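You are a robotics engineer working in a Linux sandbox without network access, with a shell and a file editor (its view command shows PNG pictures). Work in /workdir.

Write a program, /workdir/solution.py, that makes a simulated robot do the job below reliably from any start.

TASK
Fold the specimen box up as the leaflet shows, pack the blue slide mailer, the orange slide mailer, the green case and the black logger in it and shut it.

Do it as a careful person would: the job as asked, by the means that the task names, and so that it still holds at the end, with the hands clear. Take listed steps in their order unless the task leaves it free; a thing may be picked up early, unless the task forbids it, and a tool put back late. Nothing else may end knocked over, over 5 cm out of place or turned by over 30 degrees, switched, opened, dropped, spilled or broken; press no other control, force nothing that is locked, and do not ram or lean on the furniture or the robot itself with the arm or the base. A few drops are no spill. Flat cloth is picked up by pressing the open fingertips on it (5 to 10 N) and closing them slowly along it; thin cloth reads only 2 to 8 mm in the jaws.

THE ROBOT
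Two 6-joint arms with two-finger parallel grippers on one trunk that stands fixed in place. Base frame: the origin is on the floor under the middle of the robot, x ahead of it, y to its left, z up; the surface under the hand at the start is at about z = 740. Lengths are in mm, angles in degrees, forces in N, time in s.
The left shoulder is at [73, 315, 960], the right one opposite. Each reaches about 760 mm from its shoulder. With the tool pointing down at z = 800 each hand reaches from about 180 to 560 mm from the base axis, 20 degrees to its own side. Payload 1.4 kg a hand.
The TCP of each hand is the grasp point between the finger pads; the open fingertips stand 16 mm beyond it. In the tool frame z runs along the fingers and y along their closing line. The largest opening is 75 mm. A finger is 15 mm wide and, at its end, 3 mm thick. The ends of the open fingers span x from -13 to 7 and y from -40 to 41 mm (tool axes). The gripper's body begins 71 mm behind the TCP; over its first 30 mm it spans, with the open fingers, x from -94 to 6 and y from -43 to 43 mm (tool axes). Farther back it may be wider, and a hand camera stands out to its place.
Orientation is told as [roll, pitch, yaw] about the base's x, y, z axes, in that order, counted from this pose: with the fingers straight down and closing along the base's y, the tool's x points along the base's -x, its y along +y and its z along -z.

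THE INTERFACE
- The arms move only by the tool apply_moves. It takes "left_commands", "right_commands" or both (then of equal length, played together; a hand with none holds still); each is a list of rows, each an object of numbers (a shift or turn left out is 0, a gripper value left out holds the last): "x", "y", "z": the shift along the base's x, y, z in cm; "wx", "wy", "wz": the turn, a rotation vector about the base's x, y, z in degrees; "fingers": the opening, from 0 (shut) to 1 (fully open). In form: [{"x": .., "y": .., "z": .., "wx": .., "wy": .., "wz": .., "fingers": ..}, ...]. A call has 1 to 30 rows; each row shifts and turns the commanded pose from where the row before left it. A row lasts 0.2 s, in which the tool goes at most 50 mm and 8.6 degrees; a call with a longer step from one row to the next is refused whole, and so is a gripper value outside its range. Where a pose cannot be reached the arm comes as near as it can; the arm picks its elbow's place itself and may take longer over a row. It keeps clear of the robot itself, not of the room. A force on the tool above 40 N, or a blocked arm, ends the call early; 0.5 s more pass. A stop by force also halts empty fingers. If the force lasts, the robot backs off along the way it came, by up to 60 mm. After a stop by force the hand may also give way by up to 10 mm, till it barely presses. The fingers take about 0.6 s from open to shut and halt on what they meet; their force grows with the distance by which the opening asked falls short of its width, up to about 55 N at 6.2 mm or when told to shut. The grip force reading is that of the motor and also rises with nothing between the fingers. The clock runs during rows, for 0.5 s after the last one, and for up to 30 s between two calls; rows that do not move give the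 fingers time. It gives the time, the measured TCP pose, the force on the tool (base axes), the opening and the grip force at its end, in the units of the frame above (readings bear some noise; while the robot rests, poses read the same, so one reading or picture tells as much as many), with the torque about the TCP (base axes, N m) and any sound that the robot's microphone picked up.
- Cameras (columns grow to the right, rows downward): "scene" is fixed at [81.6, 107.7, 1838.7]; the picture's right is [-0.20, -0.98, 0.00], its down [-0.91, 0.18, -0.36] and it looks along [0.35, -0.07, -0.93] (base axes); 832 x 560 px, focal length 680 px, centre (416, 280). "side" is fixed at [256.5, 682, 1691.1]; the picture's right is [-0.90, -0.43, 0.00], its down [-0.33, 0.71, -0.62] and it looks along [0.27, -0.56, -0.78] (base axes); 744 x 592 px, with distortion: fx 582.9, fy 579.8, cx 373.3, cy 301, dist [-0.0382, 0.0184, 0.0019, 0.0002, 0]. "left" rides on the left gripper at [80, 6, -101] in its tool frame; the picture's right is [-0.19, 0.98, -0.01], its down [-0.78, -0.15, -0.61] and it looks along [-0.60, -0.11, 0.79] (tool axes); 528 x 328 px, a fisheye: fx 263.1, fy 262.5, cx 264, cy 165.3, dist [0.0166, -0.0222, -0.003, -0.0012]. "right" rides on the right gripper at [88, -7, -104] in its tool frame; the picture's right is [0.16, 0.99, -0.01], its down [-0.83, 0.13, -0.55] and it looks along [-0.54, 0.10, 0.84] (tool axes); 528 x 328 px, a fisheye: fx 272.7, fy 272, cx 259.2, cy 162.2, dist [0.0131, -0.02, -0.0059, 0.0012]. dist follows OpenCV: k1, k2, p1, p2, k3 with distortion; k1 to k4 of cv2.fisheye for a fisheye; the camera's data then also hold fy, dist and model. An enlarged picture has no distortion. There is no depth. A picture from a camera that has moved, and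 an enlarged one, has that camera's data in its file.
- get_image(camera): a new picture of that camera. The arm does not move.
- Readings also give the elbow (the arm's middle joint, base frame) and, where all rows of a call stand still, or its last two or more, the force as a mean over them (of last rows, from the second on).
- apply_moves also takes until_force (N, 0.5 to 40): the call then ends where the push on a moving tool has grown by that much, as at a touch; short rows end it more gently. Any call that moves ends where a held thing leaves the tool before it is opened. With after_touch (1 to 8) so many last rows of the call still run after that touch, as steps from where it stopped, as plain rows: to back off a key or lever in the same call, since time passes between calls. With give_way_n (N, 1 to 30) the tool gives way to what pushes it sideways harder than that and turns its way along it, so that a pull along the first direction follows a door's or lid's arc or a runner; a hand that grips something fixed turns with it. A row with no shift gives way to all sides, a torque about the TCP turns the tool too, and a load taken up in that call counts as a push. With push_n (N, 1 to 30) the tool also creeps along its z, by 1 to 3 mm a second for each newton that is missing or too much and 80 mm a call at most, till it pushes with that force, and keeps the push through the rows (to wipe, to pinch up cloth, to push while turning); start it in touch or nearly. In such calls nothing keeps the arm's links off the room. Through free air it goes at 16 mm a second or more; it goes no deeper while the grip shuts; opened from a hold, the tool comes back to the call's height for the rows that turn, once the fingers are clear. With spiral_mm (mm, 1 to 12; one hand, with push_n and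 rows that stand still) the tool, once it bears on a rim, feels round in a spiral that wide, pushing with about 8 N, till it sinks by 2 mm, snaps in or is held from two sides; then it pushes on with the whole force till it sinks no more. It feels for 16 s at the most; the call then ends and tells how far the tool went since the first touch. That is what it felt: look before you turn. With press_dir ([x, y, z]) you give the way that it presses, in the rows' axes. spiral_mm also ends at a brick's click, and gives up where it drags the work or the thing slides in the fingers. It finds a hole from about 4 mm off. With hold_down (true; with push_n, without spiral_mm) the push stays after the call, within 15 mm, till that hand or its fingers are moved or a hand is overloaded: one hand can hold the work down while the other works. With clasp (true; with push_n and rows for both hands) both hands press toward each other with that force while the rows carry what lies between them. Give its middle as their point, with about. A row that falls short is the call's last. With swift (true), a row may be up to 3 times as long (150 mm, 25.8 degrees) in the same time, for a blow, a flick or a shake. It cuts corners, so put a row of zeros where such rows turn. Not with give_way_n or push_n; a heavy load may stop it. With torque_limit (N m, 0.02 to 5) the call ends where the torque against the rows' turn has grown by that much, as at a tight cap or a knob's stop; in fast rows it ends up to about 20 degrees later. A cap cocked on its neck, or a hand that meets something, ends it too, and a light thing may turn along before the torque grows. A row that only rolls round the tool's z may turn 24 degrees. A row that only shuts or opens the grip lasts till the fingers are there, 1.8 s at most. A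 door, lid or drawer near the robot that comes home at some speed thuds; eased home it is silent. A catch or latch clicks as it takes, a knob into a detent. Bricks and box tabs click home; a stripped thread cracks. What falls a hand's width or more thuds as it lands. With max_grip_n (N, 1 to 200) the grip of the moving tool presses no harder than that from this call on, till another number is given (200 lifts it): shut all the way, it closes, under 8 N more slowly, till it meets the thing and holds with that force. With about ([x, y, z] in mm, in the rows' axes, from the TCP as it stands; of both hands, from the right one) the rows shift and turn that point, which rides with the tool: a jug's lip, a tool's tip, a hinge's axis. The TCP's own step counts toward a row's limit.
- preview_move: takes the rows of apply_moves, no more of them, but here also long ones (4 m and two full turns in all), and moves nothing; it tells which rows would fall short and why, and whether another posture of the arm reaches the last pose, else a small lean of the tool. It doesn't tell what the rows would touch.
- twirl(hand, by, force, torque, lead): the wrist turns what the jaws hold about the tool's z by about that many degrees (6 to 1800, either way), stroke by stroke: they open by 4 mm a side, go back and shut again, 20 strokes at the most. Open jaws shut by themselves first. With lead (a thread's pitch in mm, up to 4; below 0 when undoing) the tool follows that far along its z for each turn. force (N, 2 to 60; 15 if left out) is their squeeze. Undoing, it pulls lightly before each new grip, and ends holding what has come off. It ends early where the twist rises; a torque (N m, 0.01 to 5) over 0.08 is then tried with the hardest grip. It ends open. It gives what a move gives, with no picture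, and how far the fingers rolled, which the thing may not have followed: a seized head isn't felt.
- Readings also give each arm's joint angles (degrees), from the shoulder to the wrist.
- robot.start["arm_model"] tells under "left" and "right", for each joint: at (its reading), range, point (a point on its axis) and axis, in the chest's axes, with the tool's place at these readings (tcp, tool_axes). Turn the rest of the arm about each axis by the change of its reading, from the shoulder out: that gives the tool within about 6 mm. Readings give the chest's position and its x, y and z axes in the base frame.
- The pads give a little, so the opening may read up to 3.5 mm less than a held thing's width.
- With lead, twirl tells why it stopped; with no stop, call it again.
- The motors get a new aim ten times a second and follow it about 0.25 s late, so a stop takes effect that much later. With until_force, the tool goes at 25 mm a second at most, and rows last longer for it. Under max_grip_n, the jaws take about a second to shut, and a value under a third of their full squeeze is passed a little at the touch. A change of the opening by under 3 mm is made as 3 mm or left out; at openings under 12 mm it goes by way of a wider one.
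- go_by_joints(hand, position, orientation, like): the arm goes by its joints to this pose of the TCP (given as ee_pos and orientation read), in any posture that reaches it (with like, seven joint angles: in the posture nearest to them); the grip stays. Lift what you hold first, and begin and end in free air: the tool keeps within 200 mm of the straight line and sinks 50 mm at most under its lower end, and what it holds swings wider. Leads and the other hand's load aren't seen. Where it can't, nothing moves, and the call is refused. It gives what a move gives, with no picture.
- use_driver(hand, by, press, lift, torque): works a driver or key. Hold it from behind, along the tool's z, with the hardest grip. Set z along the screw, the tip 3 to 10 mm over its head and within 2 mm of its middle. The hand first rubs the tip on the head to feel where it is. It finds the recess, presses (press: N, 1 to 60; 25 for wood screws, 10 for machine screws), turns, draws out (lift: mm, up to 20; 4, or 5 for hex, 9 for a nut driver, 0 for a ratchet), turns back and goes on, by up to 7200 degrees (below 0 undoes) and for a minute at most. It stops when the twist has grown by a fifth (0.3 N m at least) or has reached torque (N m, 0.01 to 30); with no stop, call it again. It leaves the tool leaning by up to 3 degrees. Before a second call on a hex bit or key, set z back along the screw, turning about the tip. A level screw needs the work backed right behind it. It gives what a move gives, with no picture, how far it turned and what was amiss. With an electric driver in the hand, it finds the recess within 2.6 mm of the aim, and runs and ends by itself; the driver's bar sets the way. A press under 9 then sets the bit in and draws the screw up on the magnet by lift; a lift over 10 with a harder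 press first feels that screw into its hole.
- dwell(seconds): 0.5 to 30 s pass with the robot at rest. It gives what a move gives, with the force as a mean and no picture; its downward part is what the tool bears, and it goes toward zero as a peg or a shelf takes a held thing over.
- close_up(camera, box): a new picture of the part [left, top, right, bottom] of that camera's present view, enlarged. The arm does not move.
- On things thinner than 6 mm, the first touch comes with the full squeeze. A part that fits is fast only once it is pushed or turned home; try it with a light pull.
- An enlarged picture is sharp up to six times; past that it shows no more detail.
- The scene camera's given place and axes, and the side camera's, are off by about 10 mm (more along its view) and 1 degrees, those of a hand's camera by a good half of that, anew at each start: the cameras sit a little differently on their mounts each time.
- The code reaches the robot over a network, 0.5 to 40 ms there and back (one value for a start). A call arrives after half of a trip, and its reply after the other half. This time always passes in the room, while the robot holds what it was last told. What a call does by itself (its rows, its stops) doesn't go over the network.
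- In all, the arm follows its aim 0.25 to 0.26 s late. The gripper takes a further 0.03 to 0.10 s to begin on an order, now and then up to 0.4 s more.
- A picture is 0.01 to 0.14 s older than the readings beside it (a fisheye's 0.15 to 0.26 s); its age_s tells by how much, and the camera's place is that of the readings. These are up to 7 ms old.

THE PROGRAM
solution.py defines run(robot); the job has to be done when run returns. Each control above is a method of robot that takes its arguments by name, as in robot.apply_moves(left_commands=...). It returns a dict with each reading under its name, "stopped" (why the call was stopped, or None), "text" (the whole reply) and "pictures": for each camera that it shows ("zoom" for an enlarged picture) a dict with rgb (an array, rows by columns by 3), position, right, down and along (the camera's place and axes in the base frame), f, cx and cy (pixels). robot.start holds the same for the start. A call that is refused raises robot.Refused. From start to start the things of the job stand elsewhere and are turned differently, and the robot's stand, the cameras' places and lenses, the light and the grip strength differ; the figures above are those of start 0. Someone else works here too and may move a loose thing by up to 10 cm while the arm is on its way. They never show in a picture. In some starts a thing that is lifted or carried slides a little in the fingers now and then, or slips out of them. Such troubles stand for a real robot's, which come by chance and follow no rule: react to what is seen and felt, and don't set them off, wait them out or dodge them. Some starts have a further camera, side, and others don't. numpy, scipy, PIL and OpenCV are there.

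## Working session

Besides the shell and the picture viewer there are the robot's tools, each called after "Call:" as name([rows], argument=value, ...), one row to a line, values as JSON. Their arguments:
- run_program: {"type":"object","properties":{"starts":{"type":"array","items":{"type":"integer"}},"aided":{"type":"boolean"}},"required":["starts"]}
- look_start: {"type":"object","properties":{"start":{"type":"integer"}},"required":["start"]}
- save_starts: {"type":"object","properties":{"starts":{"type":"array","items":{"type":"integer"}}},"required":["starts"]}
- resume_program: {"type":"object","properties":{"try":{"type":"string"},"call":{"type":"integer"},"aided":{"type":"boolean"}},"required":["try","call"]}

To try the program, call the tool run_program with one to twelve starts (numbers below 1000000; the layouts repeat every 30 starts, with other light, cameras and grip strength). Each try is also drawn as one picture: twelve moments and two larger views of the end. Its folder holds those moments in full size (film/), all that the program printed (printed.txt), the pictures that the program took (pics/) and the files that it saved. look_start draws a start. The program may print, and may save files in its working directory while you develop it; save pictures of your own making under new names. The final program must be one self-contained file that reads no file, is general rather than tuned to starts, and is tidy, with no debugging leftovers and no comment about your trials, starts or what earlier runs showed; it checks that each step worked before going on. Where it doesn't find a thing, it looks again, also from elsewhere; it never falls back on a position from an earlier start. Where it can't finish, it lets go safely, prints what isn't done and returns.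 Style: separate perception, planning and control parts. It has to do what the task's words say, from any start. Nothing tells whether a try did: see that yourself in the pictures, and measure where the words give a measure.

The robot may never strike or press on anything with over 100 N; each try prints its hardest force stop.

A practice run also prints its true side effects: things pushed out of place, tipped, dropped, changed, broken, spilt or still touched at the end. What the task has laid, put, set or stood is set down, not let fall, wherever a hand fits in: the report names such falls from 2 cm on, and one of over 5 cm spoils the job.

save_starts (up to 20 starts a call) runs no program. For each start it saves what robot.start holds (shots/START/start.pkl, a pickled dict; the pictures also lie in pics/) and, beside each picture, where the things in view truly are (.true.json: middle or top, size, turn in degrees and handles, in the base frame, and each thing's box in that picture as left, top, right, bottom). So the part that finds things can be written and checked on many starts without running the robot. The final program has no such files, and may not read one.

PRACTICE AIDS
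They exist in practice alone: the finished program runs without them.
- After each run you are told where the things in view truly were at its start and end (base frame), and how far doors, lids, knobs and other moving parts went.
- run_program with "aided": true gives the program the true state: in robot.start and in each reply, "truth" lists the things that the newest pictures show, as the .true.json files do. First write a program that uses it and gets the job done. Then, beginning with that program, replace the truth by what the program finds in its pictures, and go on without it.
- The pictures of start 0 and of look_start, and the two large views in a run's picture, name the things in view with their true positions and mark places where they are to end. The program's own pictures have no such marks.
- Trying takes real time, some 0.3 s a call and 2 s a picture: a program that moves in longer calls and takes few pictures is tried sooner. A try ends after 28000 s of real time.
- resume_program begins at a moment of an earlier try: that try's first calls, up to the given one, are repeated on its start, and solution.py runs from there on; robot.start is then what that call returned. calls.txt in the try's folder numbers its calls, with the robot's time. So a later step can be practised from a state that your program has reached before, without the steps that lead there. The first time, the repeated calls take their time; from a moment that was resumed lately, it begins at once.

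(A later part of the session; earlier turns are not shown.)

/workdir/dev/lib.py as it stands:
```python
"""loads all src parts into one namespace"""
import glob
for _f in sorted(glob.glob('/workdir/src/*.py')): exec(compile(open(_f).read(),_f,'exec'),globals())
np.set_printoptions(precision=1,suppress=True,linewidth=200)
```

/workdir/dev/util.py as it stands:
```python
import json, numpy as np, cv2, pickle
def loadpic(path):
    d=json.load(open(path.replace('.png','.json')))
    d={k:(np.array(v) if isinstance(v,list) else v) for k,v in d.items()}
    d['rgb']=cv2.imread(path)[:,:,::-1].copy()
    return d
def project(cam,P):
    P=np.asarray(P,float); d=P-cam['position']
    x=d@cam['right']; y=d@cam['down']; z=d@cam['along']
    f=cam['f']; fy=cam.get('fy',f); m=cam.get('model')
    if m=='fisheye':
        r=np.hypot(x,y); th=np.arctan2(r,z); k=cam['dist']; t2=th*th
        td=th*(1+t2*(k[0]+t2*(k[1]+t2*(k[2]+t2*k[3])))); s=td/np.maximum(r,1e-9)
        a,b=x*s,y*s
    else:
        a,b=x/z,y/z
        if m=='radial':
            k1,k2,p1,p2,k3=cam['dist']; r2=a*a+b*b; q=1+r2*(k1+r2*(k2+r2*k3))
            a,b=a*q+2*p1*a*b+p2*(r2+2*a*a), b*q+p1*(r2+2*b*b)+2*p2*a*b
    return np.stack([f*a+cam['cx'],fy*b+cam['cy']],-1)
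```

```bash
cd /workdir; wc -l src/*; sed -n 1,345p src/g_folding.py
```

```text
   359 src/a_geometry.py
   327 src/b1_views.py
   148 src/b2_table.py
   147 src/c_clearance.py
    88 src/d1_grips.py
   204 src/d2_plans.py
   220 src/e_control.py
   152 src/f1_eyes.py
   109 src/f2_hands.py
   501 src/g_folding.py
   135 src/h_packing.py
   120 src/i_job.py
  2510 total
# ======================================================================================
# The job: folding
# ======================================================================================

WALL_MOMENT = 480                               # N mm, of a side wall that is folded till its ears lie on the blank
LID_SAG = 12                                    # by how much the lid's weight lowers the back wall
KEPT = {'side': 86.5, 'ear': 80, 'back': 27, 'wing': 86, 'lid': 30, 'flap': 36}     # the least angles that creases must keep
SPRUNG = {'front': 52, 'ridge': 40, 'inner': 65}                # a rolled front wall whose tabs do not hold
LOCKED = {'near side': 89, 'far side': 89, 'near front ear': 90, 'far front ear': 90, 'front': 90, 'ridge': 88, 'inner': 91}
LID_STATES = {state: dict(zip(('back', 'lid', 'flap'), angles)) for state, angles in {
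    'shut': (88, 94, 86), 'nearly shut': (87, 88, 91), 'ajar': (86, 81, 96),
    'flap outside': (85, 72, 60), 'open': (82, 55, 55), 'fallen back': (50, 55, 55)}.items()}


class Folder:
    """Folds the box. `lid` and `front` name the hands on those sides of it."""

    def __init__(self, hands):
        self.hands, self.arms, self.room, self.eyes = hands, hands.arms, hands.room, hands.eyes
        self.tries = Counter()                  # how often each crease has been worked
        self.home = working_pose(self.room)
        self.start = lifting_pose(self.room, self.home)
        self.lid, self.front = HANDS[::int(self.home.R[1, 1])]

    def angle(self, name):
        return self.room.box.angles[name]

    def is_folded(self, *names):
        """Whether these creases keep angle enough. Each further try at one lowers the demand a little."""
        return all(self.angle(name) >= KEPT[name.split()[-1]] - 1.5 * (self.tries[name] - 1) for name in names)

    def pressing(self, hand, point, lean=25):
        """Fingertips on the card at a flat point, the hand leaning to its own end of the box."""
        end = V if hand == self.lid else -V
        return self.room.box.aim(point + CARD * W, leaning(-W, end, lean), end)

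    def is_placed(self):
        shift, turn = self.room.box.way_to(self.start)
        return abs(shift[0]) < 6 and abs(shift[1]) < 14 and abs(turn) < 3

    def drag(self):
        """Both hands press on the blank and slide it toward the working pose."""
        hands, box = self.hands, self.room.box
        ways = (on_the_way(box, *stroke, 8) for stroke in drag_strokes(self.room, box, self.start))
        for states in ways:
            spots = drag_spots(self.room, self.arms.models(), states)
            if spots:
                break
        else:
            raise Trouble('the hands cannot reach the blank')
        points = {hand: [state.point(spot) for state in states] for hand, spot in spots.items()}
        for hand, path in points.items():
            hands.travel(hand, touching(hand, path[0] + 45 * W), 0)
        self.arms.move({hand: [touching(hand, path[0] + 6 * W), touching(hand, path[0], -8 * W)]
                        + [touching(hand, b, 3.5 * unit(b - a) - 8 * W) for a, b in zip(path, path[1:])]
                        for hand, path in points.items()}, speed=60, rest=2)
        self.arms.settle(*HANDS, most=3, tolerance=3)
        self.arms.relax(*HANDS)
        self.arms.move({hand: [self.arms.where(hand)] for hand in HANDS})
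        hands.lift_off(*HANDS)
        self.room.box = states[-1]
        hands.park(*HANDS)

    def fetch(self):
        """Brings a box with its side walls up back to the working pose, if it has left it."""
        shift, turn = self.room.box.way_to(self.home)
        if abs(shift[0]) > 16 or abs(shift[1]) > 30 or abs(turn) > 8:
            self.hold_near_wall(0)
            self.centre()
            self.hands.park(self.lid)
            self.eyes.see()

    def fold_sides(self):
        """Does what is still missing of the two side walls."""
        if self.angle('near side') < 25:
            if not self.is_placed():
                return self.drag()
            self.raise_blank()
            self.lower_blank()
            self.crease_near_wall()
        elif not self.is_folded('near side'):
            self.hold_near_wall(0)
            self.crease_near_wall()
        if not self.is_folded('far side'):
            self.hold_near_wall(0)
            self.crease_far_wall()
        return self.hands.park(*HANDS)

    def hold_near_wall(self, v):
        if self.lid not in self.hands.grips:
            opening = 45 if self.angle('near side') > 75 else FULL_OPENING
            self.hands.pinch(self.lid, wall_grip('near side', 1, 22, v), self.room.box.folded({'near side': 87}), opening)

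    def raise_blank(self):
        """Holds the far side wall down and tips the rest up by its near edge, till the near wall can be pinched."""
        hands, box, hand = self.hands, self.room.box.folded({'far side': 0}), self.lid
        hands.press(self.front, self.pressing(self.front, vec(124, -3, 0), 44), 20)

        def opening_at(angle):
            return np.interp(angle, (25, 55), (FULL_OPENING, 30))

        def pad_at(angle, overlap=0.0, push=0.0, lift=0.0, gap=0.0):
            edge = box.tipped('far side', angle).point(NEAR_EDGE)
            lean = np.interp(angle, (5, 55), (24, 37))
            R = tool_axes(box.way(leaning(leaning(-W, -U, 6), V, lean)), box.way(V))
            at = TIP + vec(6, -np.sign(R[:, 1] @ box.way(U)) * opening_at(angle) / 2, 0)
            return Aim.of(edge + overlap * R[:, 2] - gap * box.way(U), R, at, box.way(vec(push, 0, lift)))

        def along_the_card(angle):
            across = np.interp(angle, (0, 10), (0.2, 1.0))
            return pad_at(angle, 0, 7 * cos(angle) + across * sin(angle), across * cos(angle) - 7 * sin(angle))

        meeting = [pad_at(0, -5, gap=9), pad_at(0, 1, 0, -2.5, gap=9), pad_at(0, 1, 2, -2.5), pad_at(0, 1, 7, -2)]
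        hands.travel(hand, pad_at(0, -50, gap=9), FULL_OPENING)
        if self.room.inside_edge(box.point(NEAR_EDGE)) > 0:
            # On the table only the finger's very end meets the card: a first, low lift leaves the edge standing off it.
            self.arms.move({hand: meeting}, speed=40)
            self.eyes.note('met')
            for low in (0, 10, 20):
                self.arms.move({hand: [along_the_card(a) for a in steps(low, low + 10, 2)]}, speed=40)
            self.eyes.note('low lift')
            self.arms.wait(15)
            self.arms.move({hand: [along_the_card(a) for a in steps(30, 8, 3)] + [pad_at(8), pad_at(8, gap=9)]}, speed=60)
            self.eyes.note('let down')
        self.arms.move({hand: meeting}, speed=40)
        for angles in (np.r_[steps(0, 20, 2), steps(20, 32, 3)], steps(32, 59, 3)):
            path = [pad_at(a, np.interp(a, (25, 55), (1, 25)), np.interp(a, (10, 20, 30), (6, 4.5, 3.5)),
                           np.interp(a, (0, 10, 25, 45), (0, 1.3, 0.8, -1.2))) for a in angles]
            self.arms.move({hand: path}, {hand: opening_at(angles)})
            self.eyes.note('lift')
        shut = path[-1].shifted(-15 * box.way(U))
        self.arms.move({hand: [path[-1].blend(shut, k) for k in steps(0, 1, 0.25)]}, {hand: 30 * steps(1, 0, 0.25)}, rest=3)
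        if self.arms.width(hand) < 0.8:
            raise Trouble('the blank slipped off the finger')
        self.arms.wait(15)
        self.room.box, hands.grips[hand] = propped(box, self.arms.where(hand))
        self.eyes.note('pinched')

    def lower_blank(self):
        hands, box = self.hands, self.room.box
        tipped, bent = box.angles['far side'], box.angles['near side']
        rest = springs_back_to(tipped, 15)
        hands.carry([box.tipped('far side', a).folded({'near side': bent + tipped - a}) for a in steps(tipped, rest, 4)])
        hands.lift_off(self.front)
        hands.park(self.front)
        flat = box.tipped('far side', 0).folded({'far side': rest})
        hands.carry([flat.rolled(-a).folded({'near side': bent + tipped - a}) for a in steps(rest, 0, 4)])

    def overfold(self, hand, name):
        """Holds a side wall folded so far that it springs back to upright, and keeps the base from lifting meanwhile."""
        self.hands.fold({name: 149})
        box, aim = self.room.box, self.arms.aim(hand)
        crease = box.point(PANELS[name].hinge)
        lever = 183 if name == 'near side' else min(183, self.room.inside_edge(crease))
        support = crease - lever * box.way(PANELS[name].out)
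        moment = WALL_MOMENT * (1.3 if self.tries[name] else 1)
        self.tries[name] += 1
        self.arms.move({hand: [aim.pushing(-moment / lever * W, (support - aim.p) @ aim.R)]})
        self.eyes.note('over')
        self.arms.wait(30)
        self.hands.fold({name: 89})
        self.centre()
        self.eyes.note(name)

    def crease_near_wall(self):
        self.centre(22)
        self.overfold(self.lid, 'near side')

    def centre(self, turn=0.0, x=None):
        """Slides the held box to the working pose, or to another distance; `turn` brings the lid toward the robot."""
        self.hands.slide(self.home.moved(0 if x is None else (x - self.home.t[0]) * U, turn * SIDE[self.lid] * W))

    def crease_far_wall(self):
        """While the wall lies low, the fingers only get at its rim; that raises it enough for a firm pinch."""
        def pinch(depth):
            self.eyes.see(*branch('near side'), 'far side')
            hands.pinch(self.front, wall_grip('far side', -1, 24, depth=depth), self.room.box.folded({'far side': 88}), standoff=40)
            self.eyes.note('far pinched')

        hands = self.hands
        self.centre(x=WORK_X - 12)
        if self.angle('far side') < 38:
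            pinch(20)
            self.arms.wait(8)
            hands.release(self.front, FULL_OPENING, 30)
            self.room.box = self.room.box.folded({'far side': springs_back_to(86, 8)})
        pinch(30)
        hands.park(self.lid)
        self.centre(x=WORK_X)
        self.overfold(self.front, 'far side')
        hands.release(self.front, standoff=42)

    def fold_ears(self, *names):
        hands = self.hands
        worker, holder, v = (self.front, self.lid, 200) if 'front' in names[0] else (self.lid, self.front, -165)
        self.fetch()
        hands.press(holder, self.pressing(holder, v * V, 25), 10)
        for name in [name for name in names if not self.is_folded(name)]:
            self.eyes.see()
            wall, before = PANELS[name].parent, self.room.box
            hands.pinch(worker, ear_grip(name, 8), before.folded({name: max(15, self.angle(name)), wall: 89}), opening=65, standoff=35)
            hands.crease(name, 158, 30 if self.tries[name] else 14)
            self.tries[name] += 1
            hands.fold({wall: 95})
            hands.release(worker, 20, 35)
            self.room.box = self.room.box.folded({wall: before.angles[wall]})
            self.eyes.note('ear done')
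        hands.lift_off(holder)
        hands.park(worker, holder)

    def fold_front(self):
        if self.angle('front') < 30:
            self.raise_front()
        self.fetch()
        clicks = self.arms.clicks
        self.roll_front()
        self.lock_front(clicks)

    def front_is_locked(self):
        return 'front' in self.eyes.locked

    def raise_front(self):
        """Lifts the front end by the near wall, so that the inner wall can be pinched, and stands the front up."""
        hands = self.hands
        self.hold_near_wall(35)
        self.centre()
        flat = self.room.box
        hands.carry([flat.tipped('back', a) for a in steps(0, 20, 4)])
        self.eyes.note('pitched')
        hands.pinch(self.front, Grip('inner', vec(15, -165, 0), V, -U), self.room.box.folded({'front': 28}))
        self.eyes.note('inner pinched')
        hands.carry([flat.tipped('back', a).folded({'front': 48 - a}) for a in steps(20, 0, 4)])
        hands.fold({'front': 90})
        self.eyes.note('front up')
        hands.crease('front', 90, 8)
        hands.release(self.front, 40, 45)
        hands.park(self.lid, self.front)
        self.eyes.see('front')

    def roll_front(self):
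        """One finger rolls the inner wall over the ears while the other backs the front wall; then they squeeze."""
        hands, hand = self.hands, self.front
        hands.press(self.lid, self.pressing(self.lid, 55 * V, 42), 20)
        box = self.room.box

        def straddle(front, rolled, gap=0.0, extra=0.0, box=box):
            ridge = min(0.82 * rolled, 97)
            state = box.folded({'front': front, 'ridge': ridge, 'inner': rolled - ridge})
            inward = state.way(W, 'inner')
            point = state.point(vec(0, np.interp(rolled, (0, 90), (-172, -180)), -CARD), 'inner') - gap * inward
            R = tool_axes(box.way(leaning(-W, -V, np.interp(rolled, (70, 140), (25, 2)))), box.way(-U))
            across = R[:, 1] @ box.way(V)
            backing = np.interp(rolled, (90, 115), (-89, -83))
            opening = 56 if rolled < 90 else (box.local(point)[1] - backing) / abs(across)
            at = TIP + np.sign(across) * (opening / 2 + np.interp(rolled, (60, 90), (3, 0))) * V
            push = np.interp(rolled, (0, 15, 90), (0 if gap else 1, 4, 6)) * inward
            if rolled > 75:
                push = box.way(vec(0, np.interp(rolled, (95, 115), (1.5, 3)), -np.interp(rolled, (95, 125), (6, 8)) - extra))
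            return Aim.of(point, R, at, push), opening

        def play(moves):
            self.arms.move({hand: [aim for aim, _ in moves]}, {hand: [opening for _, opening in moves]}, speed=50)

        rest = box.angles['front']
        if box.angles['ridge'] + box.angles['inner'] < 50:
            behind = straddle(rest, 0, 18)[0]
            outside = behind.shifted(-35 * box.way(V))
            hands.travel(hand, outside.shifted(40 * W), 56)
            self.arms.move({hand: [outside, behind]})
            play([straddle(a, 0) for a in steps(rest, 90, 6)] + [straddle(90, a) for a in steps(0, 112, 7)])
        else:
            moves = [straddle(90, 112, box=box.folded({'front': 0}).tipped('front', 90 - a)) for a in steps(rest - 12, 90, 6)]
            hands.travel(hand, moves[0][0].pushing(0 * W).backed(45), moves[0][1])
            self.arms.move({hand: [moves[0][0].pushing(0 * W)]}, speed=50)
            play(moves[1:])
        extra = 0.0
        for rolled in (124, 134, 144, 154):
            play([straddle(90, rolled, extra=extra)])
            extra += self.arms.insist(hand, -W, 10 - extra)
            self.eyes.note(f'rolling {extra}', box.point(-60 * V), 110)
        self.room.box = box = box.folded({'front': 90, 'ridge': 90, 'inner': 90})
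        grip = Grip('front', vec(0, -81.55 - 12, 3.4), V, -U)
        start, opening = self.arms.aim(hand), self.arms.arm[hand].opening
        self.arms.move({hand: [start.blend(grip.on(box), k) for k in steps(0, 1, 0.15)]},
                       {hand: 10 + (opening - 10) * steps(1, 0, 0.15)})
        hands.grips[hand] = grip

    def lock_front(self, clicks):
        """Squeezes the double wall flat and leans the hand, so that its inner pad drives the tabs into the slots.

        A deep, light grip starts them. A shallow, hard one sends them home; it opens first, lest it draw them out again.
        """
        def astride(height, lean=0, force=0):
            return Grip('front', vec(0, -81.55 - height, 3.4), leaning(V, W, lean), -U).on(box, -force * W)

        def lean_over(height, squeeze, lean, force):
            arms.move({hand: [astride(height)]})
            arms.grip(hand, 0, rest=7, max_grip_n=squeeze)
            arms.move({hand: [astride(height, k * lean, k * force) for k in steps(0, 1, 0.4)]}, turning=20, rest=3)

        hands, arms, hand, box = self.hands, self.arms, self.front, self.room.box
        aside = self.pressing(self.lid, 76 * V, 42)
        for attempt in range(4):
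            arms.move({hand: [astride(12)]})
            arms.grip(hand, 0, rest=5, max_grip_n=200)
            arms.move({self.lid: [arms.aim(self.lid).backed(5), aside.backed(5), aside.pushing(-7 * W)]})
            if arms.width(hand) > 9.5:
                arms.wait(15)
            self.eyes.note('squeezed', box.point(-60 * V), 110)
            arms.grip(hand, 14, rest=3)
            lean_over(15, 22 + 4 * attempt, 22, 8)
            self.eyes.note('leaned', box.point(-60 * V), 110)
            arms.move({hand: [astride(15)]})
            arms.grip(hand, 14, rest=3)
            lean_over(32, 200, 24, 6)
            arms.grip(hand, 17, rest=2)
            arms.move({hand: [astride(32, 24), astride(32)]})
            self.eyes.note('seated', box.point(-60 * V), 110)
            if arms.clicks > clicks:
                self.eyes.locked.update(LOCKED)
                break
        hands.release(hand, 45, 60)
        self.room.box = box.folded(LOCKED if self.front_is_locked() else SPRUNG)
        hands.lift_off(self.lid)
        hands.park(self.lid, hand)

    def raise_back(self):
        """Stands the tray on its back wall, which the table holds flat, and sets it down again with the lid raised."""
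        hands, hand = self.hands, self.lid
        hands.pinch(hand, Grip('front', FRONT_GRIP.point + 20 * U, leaning(V, -U, 15), -U), opening=45, standoff=45)
        self.centre()
        flat, grip = self.room.box, hands.grips[hand]

        def standing(angle, force):
            box = flat.moved(U * angle / 4).tipped('back', angle)
            aim = grip.on(box)
            return aim.pushing(-force * W, (box.point(125 * V, 'back') - aim.p) @ aim.R)

        rest = springs_back_to(90, 20)
        self.arms.move({hand: [standing(a, 0.12 * a) for a in steps(0, 88, 6)]})
        self.room.box = flat.tipped('back', 88)
        self.eyes.note('standing', flat.point(100 * V), 200)
        self.arms.wait(20)
        self.tries['back'] += 1
        self.arms.move({hand: [standing(a, np.interp(a, (rest, 88), (0, 10))) for a in steps(88, 0, 6)]})
```

```bash
cd /workdir; cat src/e_control.py; cat src/f2_hands.py
```

```text
# ======================================================================================
# Control
# ======================================================================================

FRICTION_LAG = vec(0.35, 0.3, 0.35, 0.35, 0.4, 0.3)     # how far each joint trails its command
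COMMAND_LOW = JOINT_LOW + vec(0, 0, ELBOW_CRANK + 6, 0, 0, 0)    # the elbow is never sent straight
ROW_SHIFT, ROW_TURN, ROWS_PER_CALL = 45.0, 8.0, 30
Command = namedtuple('Command', 'p R opening')


class Arm:
    """Turns true aims into commands for one soft, slightly misread arm."""

    def __init__(self, hand, reply):
        self.hand, self.model = hand, Kinematics(hand)
        self.opening, self.load = reply[hand + '_grip_width'], np.zeros((0, 3))
        self.rebase(reply)

    def rebase(self, reply):
        """Takes the place where the arm stands as its aim."""
        self.sent = read_pose(reply, self.hand)
        self.lead, self.extra = np.zeros(6), np.zeros(3)
        self.q = self.joints(reply)
        self.aim = self.model.aim(self.q)

    def remodel(self, model):
        self.model, self.aim = model, model.aim(self.q)

    def joints(self, reply):
        return inverse(self.hand, *read_pose(reply, self.hand))[0]

    def command(self, aim):
        """The commanded pose and opening that bring the tool to an aim."""
        q, room = self.model.inverse(aim)
        if room < 0:
            raise Trouble(f'the {self.hand} hand cannot reach {aim.point().round()}')
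        self.lead = np.clip(self.lead + 1.5 * (q - self.q), -FRICTION_LAG, FRICTION_LAG)
        self.q, self.aim, chain = q, aim, self.model.forward(q)
        bend = load_deflection(chain, aim) + load_deflection(chain, aim.pushing(self.extra))
        return Command(*forward(self.hand, np.clip(q + bend + self.lead, COMMAND_LOW, JOINT_HIGH))[:2], self.opening)

    def posture(self, q=None, opening=None):
        return Posture(self.model.forward(self.q if q is None else q), self.opening if opening is None else opening, self.load)


class Arms:
    """Moves both arms along aims and keeps the newest readings."""

    def __init__(self, robot):
        self.robot, self.reply = robot, robot.start
        self.arm = {hand: Arm(hand, self.reply) for hand in HANDS}
        self.clicks = 0                         # how many have been heard so far

    def call(self, control, **arguments):
        try:
            reply = getattr(self.robot, control)(**arguments)
        except self.robot.Refused as refusal:
            raise Trouble(f'{control} was refused: {refusal}') from refusal
        if 'left_ee_pos' in reply:
            self.reply = reply
        self.clicks += sum(line.count('click') for line in reply['text'].splitlines() if line.startswith('heard'))
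        return reply

    def aim(self, hand):
        return self.arm[hand].aim

    def where(self, hand):
        """Where the tool truly is."""
        return self.arm[hand].model.aim(self.arm[hand].joints(self.reply))

    def models(self):
        return {hand: arm.model for hand, arm in self.arm.items()}

    def postures(self):
        return [arm.posture(arm.joints(self.reply), self.width(hand)) for hand, arm in self.arm.items()]

    def width(self, hand):
        return self.reply[hand + '_grip_width']

    def force(self, hand):
        return np.array(self.reply[hand + '_contact_force'], float)

    def wait(self, seconds):
        while seconds > 0:
            self.call('dwell', seconds=float(np.clip(seconds, 0.5, 30)))
            seconds -= 30

    def grip(self, hand, opening, rest=4, **options):
        self.move({hand: []}, {hand: opening}, rest=rest, **options)

    def insist(self, hand, way, most, tolerance=2.0):
        """Pushes harder along a direction, by `most` at the most, till the fingertips are at their aim."""
        aim, extra = self.aim(hand), 0.0
        for _ in range(6):
            short = (aim.point() - self.where(hand).point()) @ way
            if short < tolerance or extra >= most:
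                break
            extra = min(extra + 0.5 + 0.3 * short, most)
            self.move({hand: [aim.pushing(aim.force + extra * way)]})
        return extra

    def settle(self, *hands, most=8.0, tolerance=2.0):
        """Finds the extra force that brings the fingertips to their aim. It stays on till `relax`."""
        for _ in range(4):
            misses = {hand: self.aim(hand).point() - self.where(hand).point() for hand in hands}
            if max(map(np.linalg.norm, misses.values())) < tolerance:
                break
            for hand, miss in misses.items():
                arm = self.arm[hand]
                arm.extra = arm.extra + np.linalg.solve(compliance(arm.model.forward(arm.q)), miss)
                arm.extra *= min(1, most / np.linalg.norm(arm.extra))
            self.move({hand: [self.aim(hand)] for hand in hands})

    def squeeze(self, hand, way, stiffness, most, tolerance=1.5):
        """Like `settle` for two hands that press against each other, this one along a direction; only their distance counts.

        Returns how far what lies between them has slid that way.
        """
        other = HANDS[hand == 'left']
        for last in 6 * [False] + [True]:
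            ahead, slid = ((self.where(h).point() - self.aim(h).point()) @ way for h in (hand, other))
            if last or abs(slid - ahead) < tolerance:
                return slid
            push = np.clip(self.arm[hand].extra @ way + np.clip(stiffness * (slid - ahead), -2.5, 2.5), -most, most)
            self.arm[hand].extra, self.arm[other].extra = push * way, -push * way
            self.move({h: [self.aim(h)] for h in HANDS})

    def relax(self, *hands):
        for hand in hands:
            self.arm[hand].extra = np.zeros(3)

    def resync(self, hands=HANDS):
        """Makes the read pose the commanded one, which is not known exactly after a stop."""
        for hand in hands:
            reply = self.reply
            self.arm[hand].sent = read_pose(reply, hand)
            with suppress(Trouble):
                self.call('go_by_joints', hand=hand, position=list(reply[hand + '_ee_pos']),
                          orientation=list(reply[hand + '_orientation']), like=list(reply[hand + '_joint angles']))

    def move(self, paths, openings=None, speed=100.0, turning=35.0, rest=1, **options):
        """Plays lists of aims, the hands' k-th aims together. An opening is a number, or a list with one per aim.

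        Card that slides off a finger is no reason to stop; a load that leaves the fingers is.
        """
        before = {hand: dict(vars(self.arm[hand])) for hand in paths}
        try:
            plan = self._plan(paths, openings or {}, speed, turning)
        except Trouble:
            for hand, state in before.items():
                vars(self.arm[hand]).update(state)
            raise
        still = plan[-1] if plan else {hand: Command(*self.arm[hand].sent, self.arm[hand].opening) for hand in paths}
        self._play(plan + [still] * rest, any(len(self.arm[hand].load) for hand in paths), options)

    def _plan(self, paths, openings, speed, turning):
        plan, widths = [], {}
        for hand, width in openings.items():
            if np.ndim(width):
                widths[hand] = list(width)
            else:
                self.arm[hand].opening = width
        for k in range(max(len(path) for path in paths.values())):
            legs = {hand: (self.aim(hand), path[k] if k < len(path) else self.aim(hand)) for hand, path in paths.items()}
            ramps = {hand: (self.arm[hand].opening, w[min(k, len(w) - 1)]) for hand, w in widths.items()}
            count = max(self._rows_needed(a, b, speed, turning) for a, b in legs.values())
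            for part in np.arange(1, count + 1) / count:
                for hand, (a, b) in ramps.items():
                    self.arm[hand].opening = a + (b - a) * part
                plan.append(self._commands({hand: a.blend(b, part) for hand, (a, b) in legs.items()}))
        return plan

    def _commands(self, aims):
        return {hand: self.arm[hand].command(aim) for hand, aim in aims.items()}

    @staticmethod
    def _rows_needed(a, b, speed, turning):
        seconds = max(np.linalg.norm(b.point() - a.point()) / speed, np.linalg.norm(turn_of(b.R @ a.R.T)) / turning,
                      np.linalg.norm(b.force - a.force) / 15)
        return max(1, int(np.ceil(seconds / 0.2 - 0.1)))

    def _short_rows(self, plan):
        """The plan with steps put in wherever one is too long for a row."""
        short, last = [], {hand: self.arm[hand].sent for hand in plan[0]}
        for commands in plan:
            legs = {hand: (c.p - last[hand][0], turn_of(c.R @ last[hand][1].T)) for hand, c in commands.items()}
            count = int(max(max(np.linalg.norm(shift) / ROW_SHIFT, np.linalg.norm(turn) / ROW_TURN)
                            for shift, turn in legs.values())) + 1
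            for part in np.arange(1, count + 1) / count:
                short.append({hand: Command(last[hand][0] + part * shift, rot(part * turn) @ last[hand][1], commands[hand].opening)
                              for hand, (shift, turn) in legs.items()})
            last = commands
        return short

    def _row(self, hand, command):
        p, R = self.arm[hand].sent
        self.arm[hand].sent = command[:2]
        values = (*(command.p - p) / 10, *turn_of(command.R @ R.T), np.clip(command.opening / FULL_OPENING, 0, 1))
        return dict(zip(('x', 'y', 'z', 'wx', 'wy', 'wz', 'fingers'), map(float, values)))

    def _play(self, plan, laden, options):
        while plan:
            plan = self._short_rows(plan)
            part, hands = plan[:ROWS_PER_CALL], list(plan[0])
            rows = {hand + '_commands': [self._row(hand, commands[hand]) for commands in part] for hand in hands}
            reply = self.call('apply_moves', **rows, **options)
            stop = reply['stopped'] or ''
            if 'held thing left' in stop and not laden:
                idle = {hand: Command(*arm.sent, arm.opening) for hand, arm in self.arm.items()}
                row = re.search(r'row (\d+)', stop)
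                done = min(int(row.group(1)) if row else len(part), len(plan) - 1)
                plan = [{**idle, **commands} for commands in plan[done:]]
                self.resync()
            elif stop or 'out of reach' in reply['text']:
                for hand in HANDS if stop else hands:
                    self.arm[hand].rebase(reply)
                    self.resync([hand])
                raise Trouble('a move ended early: ' + (stop or 'out of reach'))
            else:
                plan = plan[ROWS_PER_CALL:]
class Hands:
    """The basic acts of the two hands on the box."""

    def __init__(self, eyes):
        self.arms, self.room, self.eyes = eyes.arms, eyes.room, eyes
        self.grips = {}                         # hand: its grip on the box

    def travel(self, hand, aim, opening=None):
        """Through free air to an aim."""
        arm, other = self.arms.arm[hand], self.arms.arm[HANDS[hand == 'left']].posture()
        opening = arm.opening if opening is None else opening
        goal, reach = arm.model.inverse(aim)
        if np.abs(goal - arm.q).max() < 0.05 and opening == arm.opening:
            return
        path = free_path(arm.model, arm.q, goal, lambda q: self.room.gaps(arm.posture(q, max(opening, arm.opening)), other)) if reach >= 0 else None
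        if path is None:
            raise Trouble(f'the {hand} hand has no way to {aim.point().round()}')
        self.arms.relax(hand)
        self.arms.move({hand: [arm.model.aim(q) for q in path]}, {hand: opening}, speed=140 if len(arm.load) else 220, turning=45)

    def approach(self, hand, aim, opening):
        """Like `travel`, to an aim near the box, which may have been moved meanwhile if no hand holds it."""
        self.travel(hand, aim, opening)
        if not self.grips:
            self.eyes.check_box()

    def park(self, *hands, wide=False):
        for hand in hands:
            if hand in self.grips:
                self.release(hand)
            self.travel(hand, parked(hand, wide), FULL_OPENING)

    def let_go(self):
        """Takes all force off, opens the fingers and withdraws both hands."""
        arms = self.arms
        for hand in HANDS:
            arms.relax(hand)
            opening = min(max(arms.arm[hand].opening, arms.width(hand) + 24), FULL_OPENING)
            for act in (lambda: arms.move({hand: [arms.where(hand)]}, speed=50),
                        lambda: arms.grip(hand, opening if arms.width(hand) > 1 else 0, max_grip_n=200)):
                with suppress(Trouble):
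                    act()
            arms.arm[hand].load = np.zeros((0, 3))
        self.grips.clear()
        for hand in HANDS:
            with suppress(Trouble):
                if arms.arm[hand].posture().gap_to(self.room.box) < 15:
                    arms.move({hand: [arms.aim(hand).backed(40)]}, speed=60)
        for hand in 2 * HANDS:
            with suppress(Trouble):
                self.park(hand)

    def press(self, hand, aim, force):
        """Sets the shut fingertips down and presses."""
        self.approach(hand, aim.shifted(45 * W), 0)
        self.arms.move({hand: [aim.shifted(6 * W), aim.pushing(-force * W)]}, speed=60)

    def lift_off(self, *hands, height=50):
        self.arms.relax(*hands)
        eased = {hand: self.arms.aim(hand).pushing(0 * W) for hand in hands}
        self.arms.move({hand: [aim, aim.shifted(height * W)] for hand, aim in eased.items()})

    def pinch(self, hand, grip, folded=None, opening=FULL_OPENING, standoff=50):
        """Takes a panel between the fingers. With `folded`, shutting them also brings the box to that state."""
        box = self.room.box
        folded = box if folded is None else folded
        aim = grip.on(folded)
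        across, panel = aim.R[:, 1], PANELS[grip.panel]
        outward = PANELS[panel.parent].out if grip.panel.endswith(' ear') else panel.out
        edge = grip.point + ((panel.outline @ outward[:2]).max() - grip.point @ outward) * outward
        swing = box.point(edge, grip.panel) - folded.point(edge, grip.panel)
        room = max(opening / 2 - 11, 0)
        around = aim.shifted(swing - np.clip(swing @ across, -room, room) * across)
        self.approach(hand, around.backed(standoff), opening)
        self.arms.move({hand: [around]}, speed=70)
        self.arms.move({hand: [around.blend(aim, k) for k in steps(0, 1, 0.2)]}, {hand: opening * steps(1, 0, 0.2)}, rest=4)
        if self.arms.width(hand) < 0.8:
            raise Trouble(f'the {hand} hand missed the {grip.panel}')
        dragged = (self.arms.where(hand).point() - aim.point()) @ folded.frame(grip.panel)[0]
        self.grips[hand], self.room.box = grip._replace(point=grip.point + dragged * vec(1, 1, 0)), folded

    def carry(self, boxes, **pace):
        """Brings the box through these states with the hands that hold it."""
        self.arms.move({hand: [grip.on(box) for box in boxes] for hand, grip in self.grips.items()}, **pace)
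        self.room.box = boxes[-1]
        if min(map(self.arms.width, self.grips)) < 0.5:
            raise Trouble('the card slipped out of the fingers')

    def slide(self, pose):
        """Slides the held box over the table."""
        self.carry(on_the_way(self.room.box, *self.room.box.way_to(pose), 5)[1:], speed=70)

    def fold(self, angles):
        """Turns creases to these angles by a pinched panel."""
        box = self.room.box
        turns = {name: angle - box.angles[name] for name, angle in angles.items()}
        parts = steps(0, 1, 6 / max(6, *map(abs, turns.values())))
        self.carry([box.folded({name: box.angles[name] + k * turn for name, turn in turns.items()}) for k in parts])

    def crease(self, name, angle, seconds):
        """Holds a pinched panel folded too far, so that it keeps the fold, and eases it back."""
        self.fold({name: angle})
        self.arms.wait(seconds)
        self.fold({name: springs_back_to(angle, seconds)})

    def release(self, hand, opening=30, standoff=55):
        del self.grips[hand]
        self.arms.grip(hand, opening, rest=3)
        self.arms.move({hand: [self.arms.aim(hand).backed(standoff)]})
```

```bash
cd /workdir; head -c 600 runs/057_start975/calls.txt; echo; for s in 975 977 979 976; do echo "-- $s"; grep -n -i -E 'reach|click|stopp' runs/057_start$s/calls.txt | cut -c1-330 | head -12; done; ls runs/057_start975 runs/057_start975/pics | head -30
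```

```text
1 0.8 s go_by_joints
2 1.5 s go_by_joints
3 6.0 s apply_moves
4 12.6 s apply_moves
5 12.6 s get_image
6 14.9 s close_up
7 15.0 s get_image
8 23.9 s apply_moves
9 24.9 s dwell
10 24.9 s get_image
11 27.3 s apply_moves
12 28.3 s dwell
13 28.3 s get_image
14 30.7 s apply_moves
15 31.7 s dwell
16 31.7 s get_image
17 34.2 s apply_moves
18 35.2 s dwell
19 35.2 s get_image
20 39.1 s apply_moves
21 40.1 s dwell
22 40.1 s get_image
23 44.5 s apply_moves
24 45.5 s dwell
25 45.5 s get_image
26 48.3 s apply_moves
27 49.3 s dwell
28 49.3 s get_image
29 52.2 s apply_moves
30 53.2 s dwell
31 53.2 s get_image
-- 975
-- 977
-- 979
-- 976
runs/057_start975:
calls.txt
film
film.png
pics
printed.txt
solution.py

runs/057_start975/pics:
000_left.json
000_left.png
000_right.json
000_right.png
000_scene.json
000_scene.png
000_side.json
000_side.png
007_scene.json
007_scene.png
008_zoom.json
008_zoom.png
009_scene.json
009_scene.png
013_left.json
013_left.png
016_left.json
016_left.png
020_left.json
020_left.png
023_left.json
```

```bash
cd /workdir; for s in 975 977 979 976; do echo "-- $s"; grep -n 'go_by_joints' runs/057_start$s/calls.txt | cut -d: -f2 | tr '\n' ';'; echo; done; awk '$1>=300 && $1<=345' runs/057_start975/calls.txt | tr '\n' ';'; cat dev/stub; ls dev
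```

```text
-- 975
1 0.8 s go_by_joints;2 1.5 s go_by_joints;332 742.5 s go_by_joints;367 800.0 s go_by_joints;402 856.0 s go_by_joints;438 913.5 s go_by_joints;439 914.2 s go_by_joints;454 937.7 s go_by_joints;
-- 977
1 0.8 s go_by_joints;2 1.5 s go_by_joints;318 720.0 s go_by_joints;353 778.0 s go_by_joints;388 834.0 s go_by_joints;423 891.1 s go_by_joints;
-- 979
1 0.8 s go_by_joints;2 1.5 s go_by_joints;287 652.0 s go_by_joints;288 652.8 s go_by_joints;292 659.0 s go_by_joints;293 659.8 s go_by_joints;308 683.9 s go_by_joints;343 742.6 s go_by_joints;378 800.2 s go_by_joints;414 859.1 s go_by_joints;415 859.9 s go_by_joints;430 883.4 s go_by_joints;
-- 976
1 0.8 s go_by_joints;2 1.5 s go_by_joints;316 712.5 s go_by_joints;317 713.2 s go_by_joints;332 736.8 s go_by_joints;333 737.6 s go_by_joints;369 796.9 s go_by_joints;370 797.6 s go_by_joints;400 845.9 s go_by_joints;401 846.7 s go_by_joints;450 927.2 s go_by_joints;451 927.9 s go_by_joints;467 953.5 s go_by_joints;468 954.3 s go_by_joints;484 978.8 s go_by_joints;485 979.6 s go_by_joints;501 1004.0 s go_by_joints;502 1004.7 s go_by_joints;
300 687.1 s apply_moves;301 688.6 s apply_moves;302 689.9 s apply_moves;303 694.1 s apply_moves;304 696.9 s apply_moves;305 696.9 s close_up;306 696.9 s close_up;307 696.9 s close_up;308 700.6 s apply_moves;309 700.6 s close_up;310 703.8 s apply_moves;311 706.3 s apply_moves;312 707.8 s apply_moves;313 713.8 s apply_moves;314 714.7 s apply_moves;315 715.6 s apply_moves;316 716.5 s apply_moves;317 717.4 s apply_moves;318 719.5 s apply_moves;319 720.4 s apply_moves;320 722.1 s apply_moves;321 725.1 s apply_moves;322 726.4 s apply_moves;323 727.3 s apply_moves;324 729.4 s apply_moves;325 731.7 s apply_moves;326 733.2 s apply_moves;327 734.5 s apply_moves;328 735.5 s apply_moves;329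 737.6 s apply_moves;330 739.9 s apply_moves;331 741.8 s apply_moves;332 742.5 s go_by_joints;333 743.4 s apply_moves;334 744.9 s apply_moves;335 746.2 s apply_moves;336 747.5 s apply_moves;337 749.0 s apply_moves;338 753.6 s apply_moves;339 756.6 s apply_moves;340 756.6 s close_up;341 756.6 s close_up;342 756.7 s close_up;343 761.2 s apply_moves;344 761.2 s close_up;345 764.4 s apply_moves;#!/bin/bash
# stub "python statement(s)" -> solution.py practice stub
printf "import sys; sys.path.insert(0,'/workdir/dev')\nfrom harness import *\ndef run(robot):\n    %s\n" "$1" > /workdir/solution.py
cd /workdir/dev && python3 -c "import lib"
__pycache__
bench.py
build.py
cal0.py
coll.py
collect.py
d1.py
d2.py
dry.py
dryall
e016.py
e017.py
e054.py
ed.py
fit0.py
fitcoll.py
grip.py
harness.py
kin.py
lib.py
m
mont.py
o
oo
rect.py
rig.py
see.py
stub
sum
t1.py
t10.py
t11.py
t12.py
t13.py
t14.py
t15.py
t16.py
t17.py
t18.py
t19.py
t2.py
t20.py
t21.py
t22.py
t23.py
t24.py
t25.py
t3.py
t30.py
t31.py
t32.py
t33.py
t34.py
t35.py
t36.py
t37.py
t38.py
t4.py
t5.py
t6.py
t7.py
t8.py
t9.py
top.py
util.py
warn.py
```

```bash
cd /workdir; cat > solution.py <<'E'
import sys; sys.path.insert(0,'/workdir/dev')
import util
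def run(robot):
    print(robot.start['text'])
E
cat dev/harness.py
```

```text
"""practice harness: compares with truth, keeps state for resume, compact log"""
import lib
from lib import *
import pickle, sys, glob, traceback, time, io, os
TRUE={'front':'front wall','ridge':'wall top','inner':'inner wall','back':'back wall','lid':'lid','flap':'lid flap'}
def truename(n,mirror):
    if n in TRUE: return TRUE[n]
    s,r=n.split(' ',1); return ('right' if (s=='far')!=mirror else 'left')+' '+{'wing':'lid wing'}.get(r,r)
SHORT=lambda n:''.join(w[0] for w in n.split()) if ' ' in n else n
def tidy(o): return re.sub(r' +',' ',re.sub(r'\.0?([ \],])',r'\1',o)).replace('[ ','[').replace('-0 ','0 ').replace('-0]','0]')
class Spy:
    def __init__(s,robot): s.r=robot; s.start=robot.start; s.n=0; s.truth=robot.start.get('truth') or []; s.Refused=robot.Refused; s.pics=0; s.seen={}
    def __getattr__(s,name):
        def f(**k):
            r=getattr(s.r,name)(**k); s.n+=1
            if r.get('pictures'): s.pics+=1
            else: s.seen={}
            s.seen.update({t['name'].replace('specimen box ',''):t for t in r.get('truth') or []})
            snd=[l[:230] for l in r['text'].split('\n') if l.strip() and ('out of reach' in l or not l.startswith(('left','right','chest','clock')))] if name in('apply_moves','dwell') else 0
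            if snd: print(f'   [{s.n}]',snd)
            return r
        return f
def pack_view(v): return dict(R=v.R,t=v.t,focal=v.focal,centre=v.centre,fisheye=v.fisheye,rgb=cv2.imencode('.png',v.rgb.astype(np.uint8))[1],free=cv2.imencode('.png',v.free)[1])
def unpack_view(d):
    v=View(dict(right=d['R'][:,0],down=d['R'][:,1],along=d['R'][:,2],position=d['t'],f=d['focal'][0],fy=d['focal'][1],cx=d['centre'][0]+.5,cy=d['centre'][1]+.5,rgb=cv2.imdecode(d['rgb'],1)))
    v.fisheye=d['fisheye']; v.free=cv2.imdecode(d['free'],0); return v
class Dev:
    trust=False; snaps=True; gauge=None
D=Dev()
def true_angles(spy,box):
    T=spy.seen; m=np.linalg.det(box.R)<0
    return {n:T[truename(n,m)]['now'] for n in PANELS if n!='base' and truename(n,m) in T and 'now' in T[truename(n,m)]}
def to_work(p): return D.gauge[0]@vec(*p)+D.gauge[1]
def true_pose(spy,box):
    t=spy.seen.get('specimen box')
    if not t or D.gauge is None: return None,0
    return Box(D.gauge[0]@rot(t['yaw']*W)*vec(np.linalg.det(box.R),1,1),to_work(t['centre'])),t['tilt']
def head(s,tag): return f"[{s.arms.robot.n}|{s.arms.reply['clock']:.0f}s|p{s.arms.robot.pics}] {tag}:"
def note(s,tag,P=None,half=200,fit=None):
    spy,box=s.arms.robot,s.room.box
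    if tag=='check':
        sh,tu=box.way_to(fit.box)
        if half<.5 or np.linalg.norm(sh)>4 or abs(tu)>2: print(tidy(head(s,tag)+f' {P}/{half:.2f} {sh[:2].round()} {tu:.0f}'))
        return
    if tag=='see':
        A=true_angles(spy,box); tb,tilt=true_pose(spy,box); b=fit.box; o=head(s,'see')+' %d/%.2f'%agreement(fit)+f' v{len(P)}'
        if tb:
            sh,tu=tb.way_to(b)
            if np.linalg.norm(sh)>2 or abs(tu)>1.2 or tilt>1: o+=f' ERR {sh[:2].round()} {tu:.1f} tilt {tilt}'
        sh,tu=box.way_to(b)
        if np.linalg.norm(sh)>4 or abs(tu)>2: o+=f' moved {sh[:2].round()} {tu:.0f}'
        for n in PANEL_NAMES[1:]:
            if n in A and abs(A[n]-b.angles[n])>4: o+=f" {SHORT(n)}={b.angles[n]:.0f}!{A[n]:.0f}"
            elif abs(box.angles[n]-b.angles[n])>5 or half.get(n,0)>10 and abs(b.angles[n])>3: o+=f" {SHORT(n)}={b.angles[n]:.0f}"+('' if n in A else '?')
        print(tidy(o))
        pickle.dump(dict(views=[pack_view(v) for v in P],doubts=half,box=(box.R,box.t,box.angles),fit=(b.R,b.t,b.angles),true=tb and (tb.R,tb.t),A=A),open(f'see{spy.n:04d}.pkl','wb'))
        if D.trust: b.angles.update({n:a for n,a in A.items() if abs(a-b.angles[n])>4})
        return
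    if D.snaps: s.look('scene',np.array([box.point(50*V+30*W) if P is None else P]),half*1.25)
    A=true_angles(spy,box); tb,tilt=true_pose(spy,box); o=head(s,tag)
    if tb:
        sh,tu=box.way_to(tb)
        if np.linalg.norm(sh)>3 or abs(tu)>2: o+=f' off{sh[:2].round()} {tu:.0f}'
        if tilt>1: o+=f' t{tilt:.0f}'
    last=getattr(D,'last',{}); o+=''.join(f' {SHORT(n)}={a:.0f}' for n,a in A.items() if abs(a-last.get(n,0))>2); D.last={**last,**{n:a for n,a in A.items() if abs(a-last.get(n,0))>2}}
    for h in HANDS:
        a=s.arms.aim(h)
        if min(np.linalg.norm(a.p-parked(h,w).p) for w in(0,1))>5: o+=f" |{h[0]} e{(s.arms.where(h).point()-a.point()).round()} F{s.arms.force(h).round()} g{s.arms.width(h):.0f}"
    print(tidy(o))
def safe_note(*a,**k):
    try: note(*a,**k)
    except Trouble: raise
    except Exception: traceback.print_exc(limit=-1,file=sys.stdout)
Eyes.note=safe_note
class P_(pickle.Pickler):
    def persistent_id(s,o): return 'robot' if isinstance(o,Spy) else None
def dump(job):
    for v in [*job.eyes.told.values(),job.eyes.scene]: v.rgb=v.light=None; v._edge_maps={}
    f=io.BytesIO(); P_(f).dump((job,D.gauge,job.arms.robot.n,getattr(D,'last',{}))); import zlib; return zlib.compress(f.getvalue())
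def restore(blob,spy):
    import zlib
    u=pickle.Unpickler(io.BytesIO(zlib.decompress(blob))); u.persistent_load=lambda i:spy; job,D.gauge,spy.n,D.last=u.load(); return job
def key(r): return np.r_[r['left_ee_pos'],r['right_ee_pos'],r['left_orientation'],r['right_orientation']]
def mark(job,k,tag):
    D.hist.append(dict(clock=job.arms.reply['clock'],key=key(job.arms.reply),k=k,n=job.arms.robot.n,blob=dump(job))); pickle.dump(D.hist,open('hist.pkl','wb'))
    print(f'== {k} {tag}: call {job.arms.robot.n} ({time.time()-D.t0:.0f}s real)')
def go(robot,until=99,resume=None,trust=False,snaps=True):
    """resume=(run folder prefix, step number)"""
    sys.stdout=open('out.txt','w',buffering=1); spy=Spy(robot); D.trust,D.snaps,D.t0,D.hist=trust,snaps,time.time(),[]; k0=0
    try:
        if resume:
            H=pickle.load(open(glob.glob(f'/workdir/runs/{resume[0]}/hist.pkl')[0],'rb')); k0=resume[1]; D.hist=[h for h in H if h['k']<k0]
            job=restore([h for h in H if h['k']==k0][0]['blob'],spy)
        else:
            job=Job(spy); job.get_ready(); b=job.room.box; T=spy.seen
            if 'specimen box' in T:
                t=T['specimen box']; c=vec(*t['centre']); ys=[wrap(heading(vec(*T[n]['centre'])-c)-a-t['yaw']) for n,a in(('lid',90),('lid flap',90),('inner wall',-90)) if n in T]
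                G=rot((heading(b.R[:,1])-90-t['yaw']-(np.mean(ys) if ys else 0))*W); D.gauge=G,b.t-G@c
                print(tidy(f'box {b.t.round()} gauge {(b.t-c).round()} {heading(G[:,0]):.1f} edge {job.room.edge[0][0]:.0f} home {job.folder.home.t[0]:.0f} lid {job.folder.lid} items '+' '.join(str((k.middle-to_work(T[n]['centre'])).round()) for n,k in job.room.blocks.items() if n in T)))
        D.job=job
        for k,step in enumerate(job.steps()):
            if k<k0: continue
            mark(job,k,step.what)
            if k>=until: break
            job.achieve(step._replace(tries=min(step.tries,getattr(D,'tries',{}).get(k,99))))
        else: job.hands.let_go(); print('== DONE')
    except Exception: traceback.print_exc(limit=-3,file=sys.stdout)
```

Call:
resume_program(try="057_start975", call=331)

```text
start 975: the program ran to its end; ended at 742 s after 0 calls; force stops 0; side effects: referral is still touched; picture: runs/058_start975/film.png
truly, at the start (base frame, mm): specimen box middle [526.0, 132.0, 745.0], turned 150.0 degrees; blue slide mailer middle [642.0, 377.0, 752.0], turned 156.0 degrees; specimen box inside top [525.0, 131.0, 746.0], turned 150.0 degrees; orange slide mailer middle [480.0, 414.0, 752.0], turned 92.0 degrees; green case middle [639.0, -274.0, 752.0], turned 55.0 degrees; black logger middle [349.0, 258.0, 752.0], turned 149.0 degrees; specimen box right lid wing middle [328.0, 1.0, 745.0], turned to 0.0 degrees (shut 90.0, open 0.0); specimen box lid flap middle [374.0, -134.0, 745.0], turned to 0.0 degrees (shut 90.0, open 0.0); specimen box lid middle [422.0, -49.0, 745.0], turned to 0.0 degrees (shut 90.0, open 0.0); specimen box right back ear middle [371.0, 98.0, 745.0], turned to 0.0 degrees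 (shut 90.0, open 0.0); specimen box back wall middle [472.0, 39.0, 745.0], turned to -0.0 degrees (shut 90.0, open 0.0); specimen box right side middle [424.0, 191.0, 745.0], turned to 0.0 degrees (shut 90.0, open 0.0); specimen box right front ear middle [477.0, 284.0, 745.0], turned to -0.0 degrees (shut 90.0, open 0.0); specimen box left lid wing middle [513.0, -105.0, 745.0], turned to 0.0 degrees (shut 90.0, open 0.0); specimen box left back ear middle [574.0, -18.0, 745.0], turned to 0.0 degrees (shut 90.0, open 0.0); specimen box front wall middle [579.0, 226.0, 745.0], turned to -0.0 degrees (shut 90.0, open 0.0)
truly, at the end (base frame, mm): specimen box middle [391.0, -1.0, 745.0], turned -180.0 degrees; blue slide mailer middle [642.0, 377.0, 752.0], turned 156.0 degrees; specimen box inside top [391.0, -3.0, 746.0], turned -180.0 degrees; orange slide mailer middle [480.0, 414.0, 752.0], turned 92.0 degrees; green case middle [639.0, -274.0, 752.0], turned 55.0 degrees; black logger middle [381.0, 364.0, 752.0], turned -169.0 degrees; specimen box wall top middle [391.0, 77.0, 797.0], turned to 78.1 degrees (shut 90.0, open 0.0); specimen box back wall middle [391.0, -108.0, 745.0], turned to 0.4 degrees (shut 90.0, open 0.0); specimen box inner wall middle [391.0, 74.0, 772.0], turned to 100.9 degrees (shut 90.0, open 0.0); specimen box front wall middle [391.0, 81.0, 771.0], turned to 89.6 degrees (shut 90.0, open 0.0); specimen box right back ear middle [328.0, -79.0, 771.0], turned to 90.1 degrees (shut 90.0, open 0.0); specimen box left back ear middle [454.0, -80.0, 771.0], turned to 89.0 degrees (shut 90.0, open 0.0); specimen box left front ear middle [453.0, 77.0, 771.0], turned to 89.6 degrees (shut 90.0, open 0.0); specimen box right front ear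 middle [328.0, 77.0, 771.0], turned to 89.6 degrees (shut 90.0, open 0.0); specimen box left side middle [483.0, -1.0, 771.0], turned to 89.3 degrees (shut 90.0, open 0.0); specimen box lid middle [391.0, -210.0, 745.0], turned to -0.5 degrees (shut 90.0, open 0.0)
truly, parts that move: specimen box right lid wing turns from 90 (shut) to 0 (open) degrees: 0 at the start, 0 to 0.1 on the way, 0.1 at the end; specimen box lid flap turns from 90 (shut) to 0 (open) degrees: 0 at the start, 0 to 0.4 on the way, 0.4 at the end; specimen box lid turns from 90 (shut) to 0 (open) degrees: 0 at the start, -1.9 to 10.8 on the way, -0.5 at the end; specimen box right back ear turns from 90 (shut) to 0 (open) degrees: 0 at the start, -27.8 to 158 on the way, 90.1 at the end; specimen box back wall turns from 90 (shut) to 0 (open) degrees: -0 at the start, -14.4 to 22.8 on the way, 0.4 at the end; specimen box right side turns from 90 (shut) to 0 (open) degrees: 0 at the start, -1.1 to 147.6 on the way, 89.3 at the end; specimen box right front ear turns from 90 (shut) to 0 (open) degrees: -0 at the start, -27.8 to 156.7 on the way, 89.6 at the end; specimen box left lid wing turns from 90 (shut) to 0 (open) degrees: 0 at the start, 0 to 1.4 on the way, 1.2 at the end
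clock: 741.8
left_ee_pos: [391.9, 68.6, 822.3]
left_orientation: [20.4, 3.3, -0.5]
left_contact_force: [-0.8, 0.2, -0.1]
left_mean force: [-1.03, 0.99, 1.22]
left_ft_torque: [-0.03, 0.01, -0.02]
left_grip_width: 16.6
left_grasp_force: 0.1
left_joint angles: [37.0, 61.3, 0.0, 51.7, 82.1, 104.3, 37.8]
left_elbow: [261.0, 149.1, 1087.0]
left hand out of reach, approached as far as the arm can: row 1 (row 1: the arm can't take that pose from this posture; short by 0.0 mm and 3.0 degrees)
right_ee_pos: [389.2, -88.1, 758.4]
right_orientation: [3.2, -41.7, 87.3]
right_contact_force: [0.1, 0.1, 9.5]
right_mean force: [-0.37, -0.82, 9.53]
right_ft_torque: [-0.01, 0.05, 0.02]
right_grip_width: 0.0
right_grasp_force: 35.6
right_joint angles: [21.8, 35.9, 0.0, 117.1, 10.2, 51.1, -60.8]
right_elbow: [222.0, -234.9, 1173.9]
left joints allow a turn about the tool's z of: [160.0, -80.0]
chest position: [-0.2, -0.1, 960.0]
chest axes: [[1.0, 0.0, 0.0001], [0.0, 1.0, 0.0], [-0.0001, 0.0, 1.0]]
```

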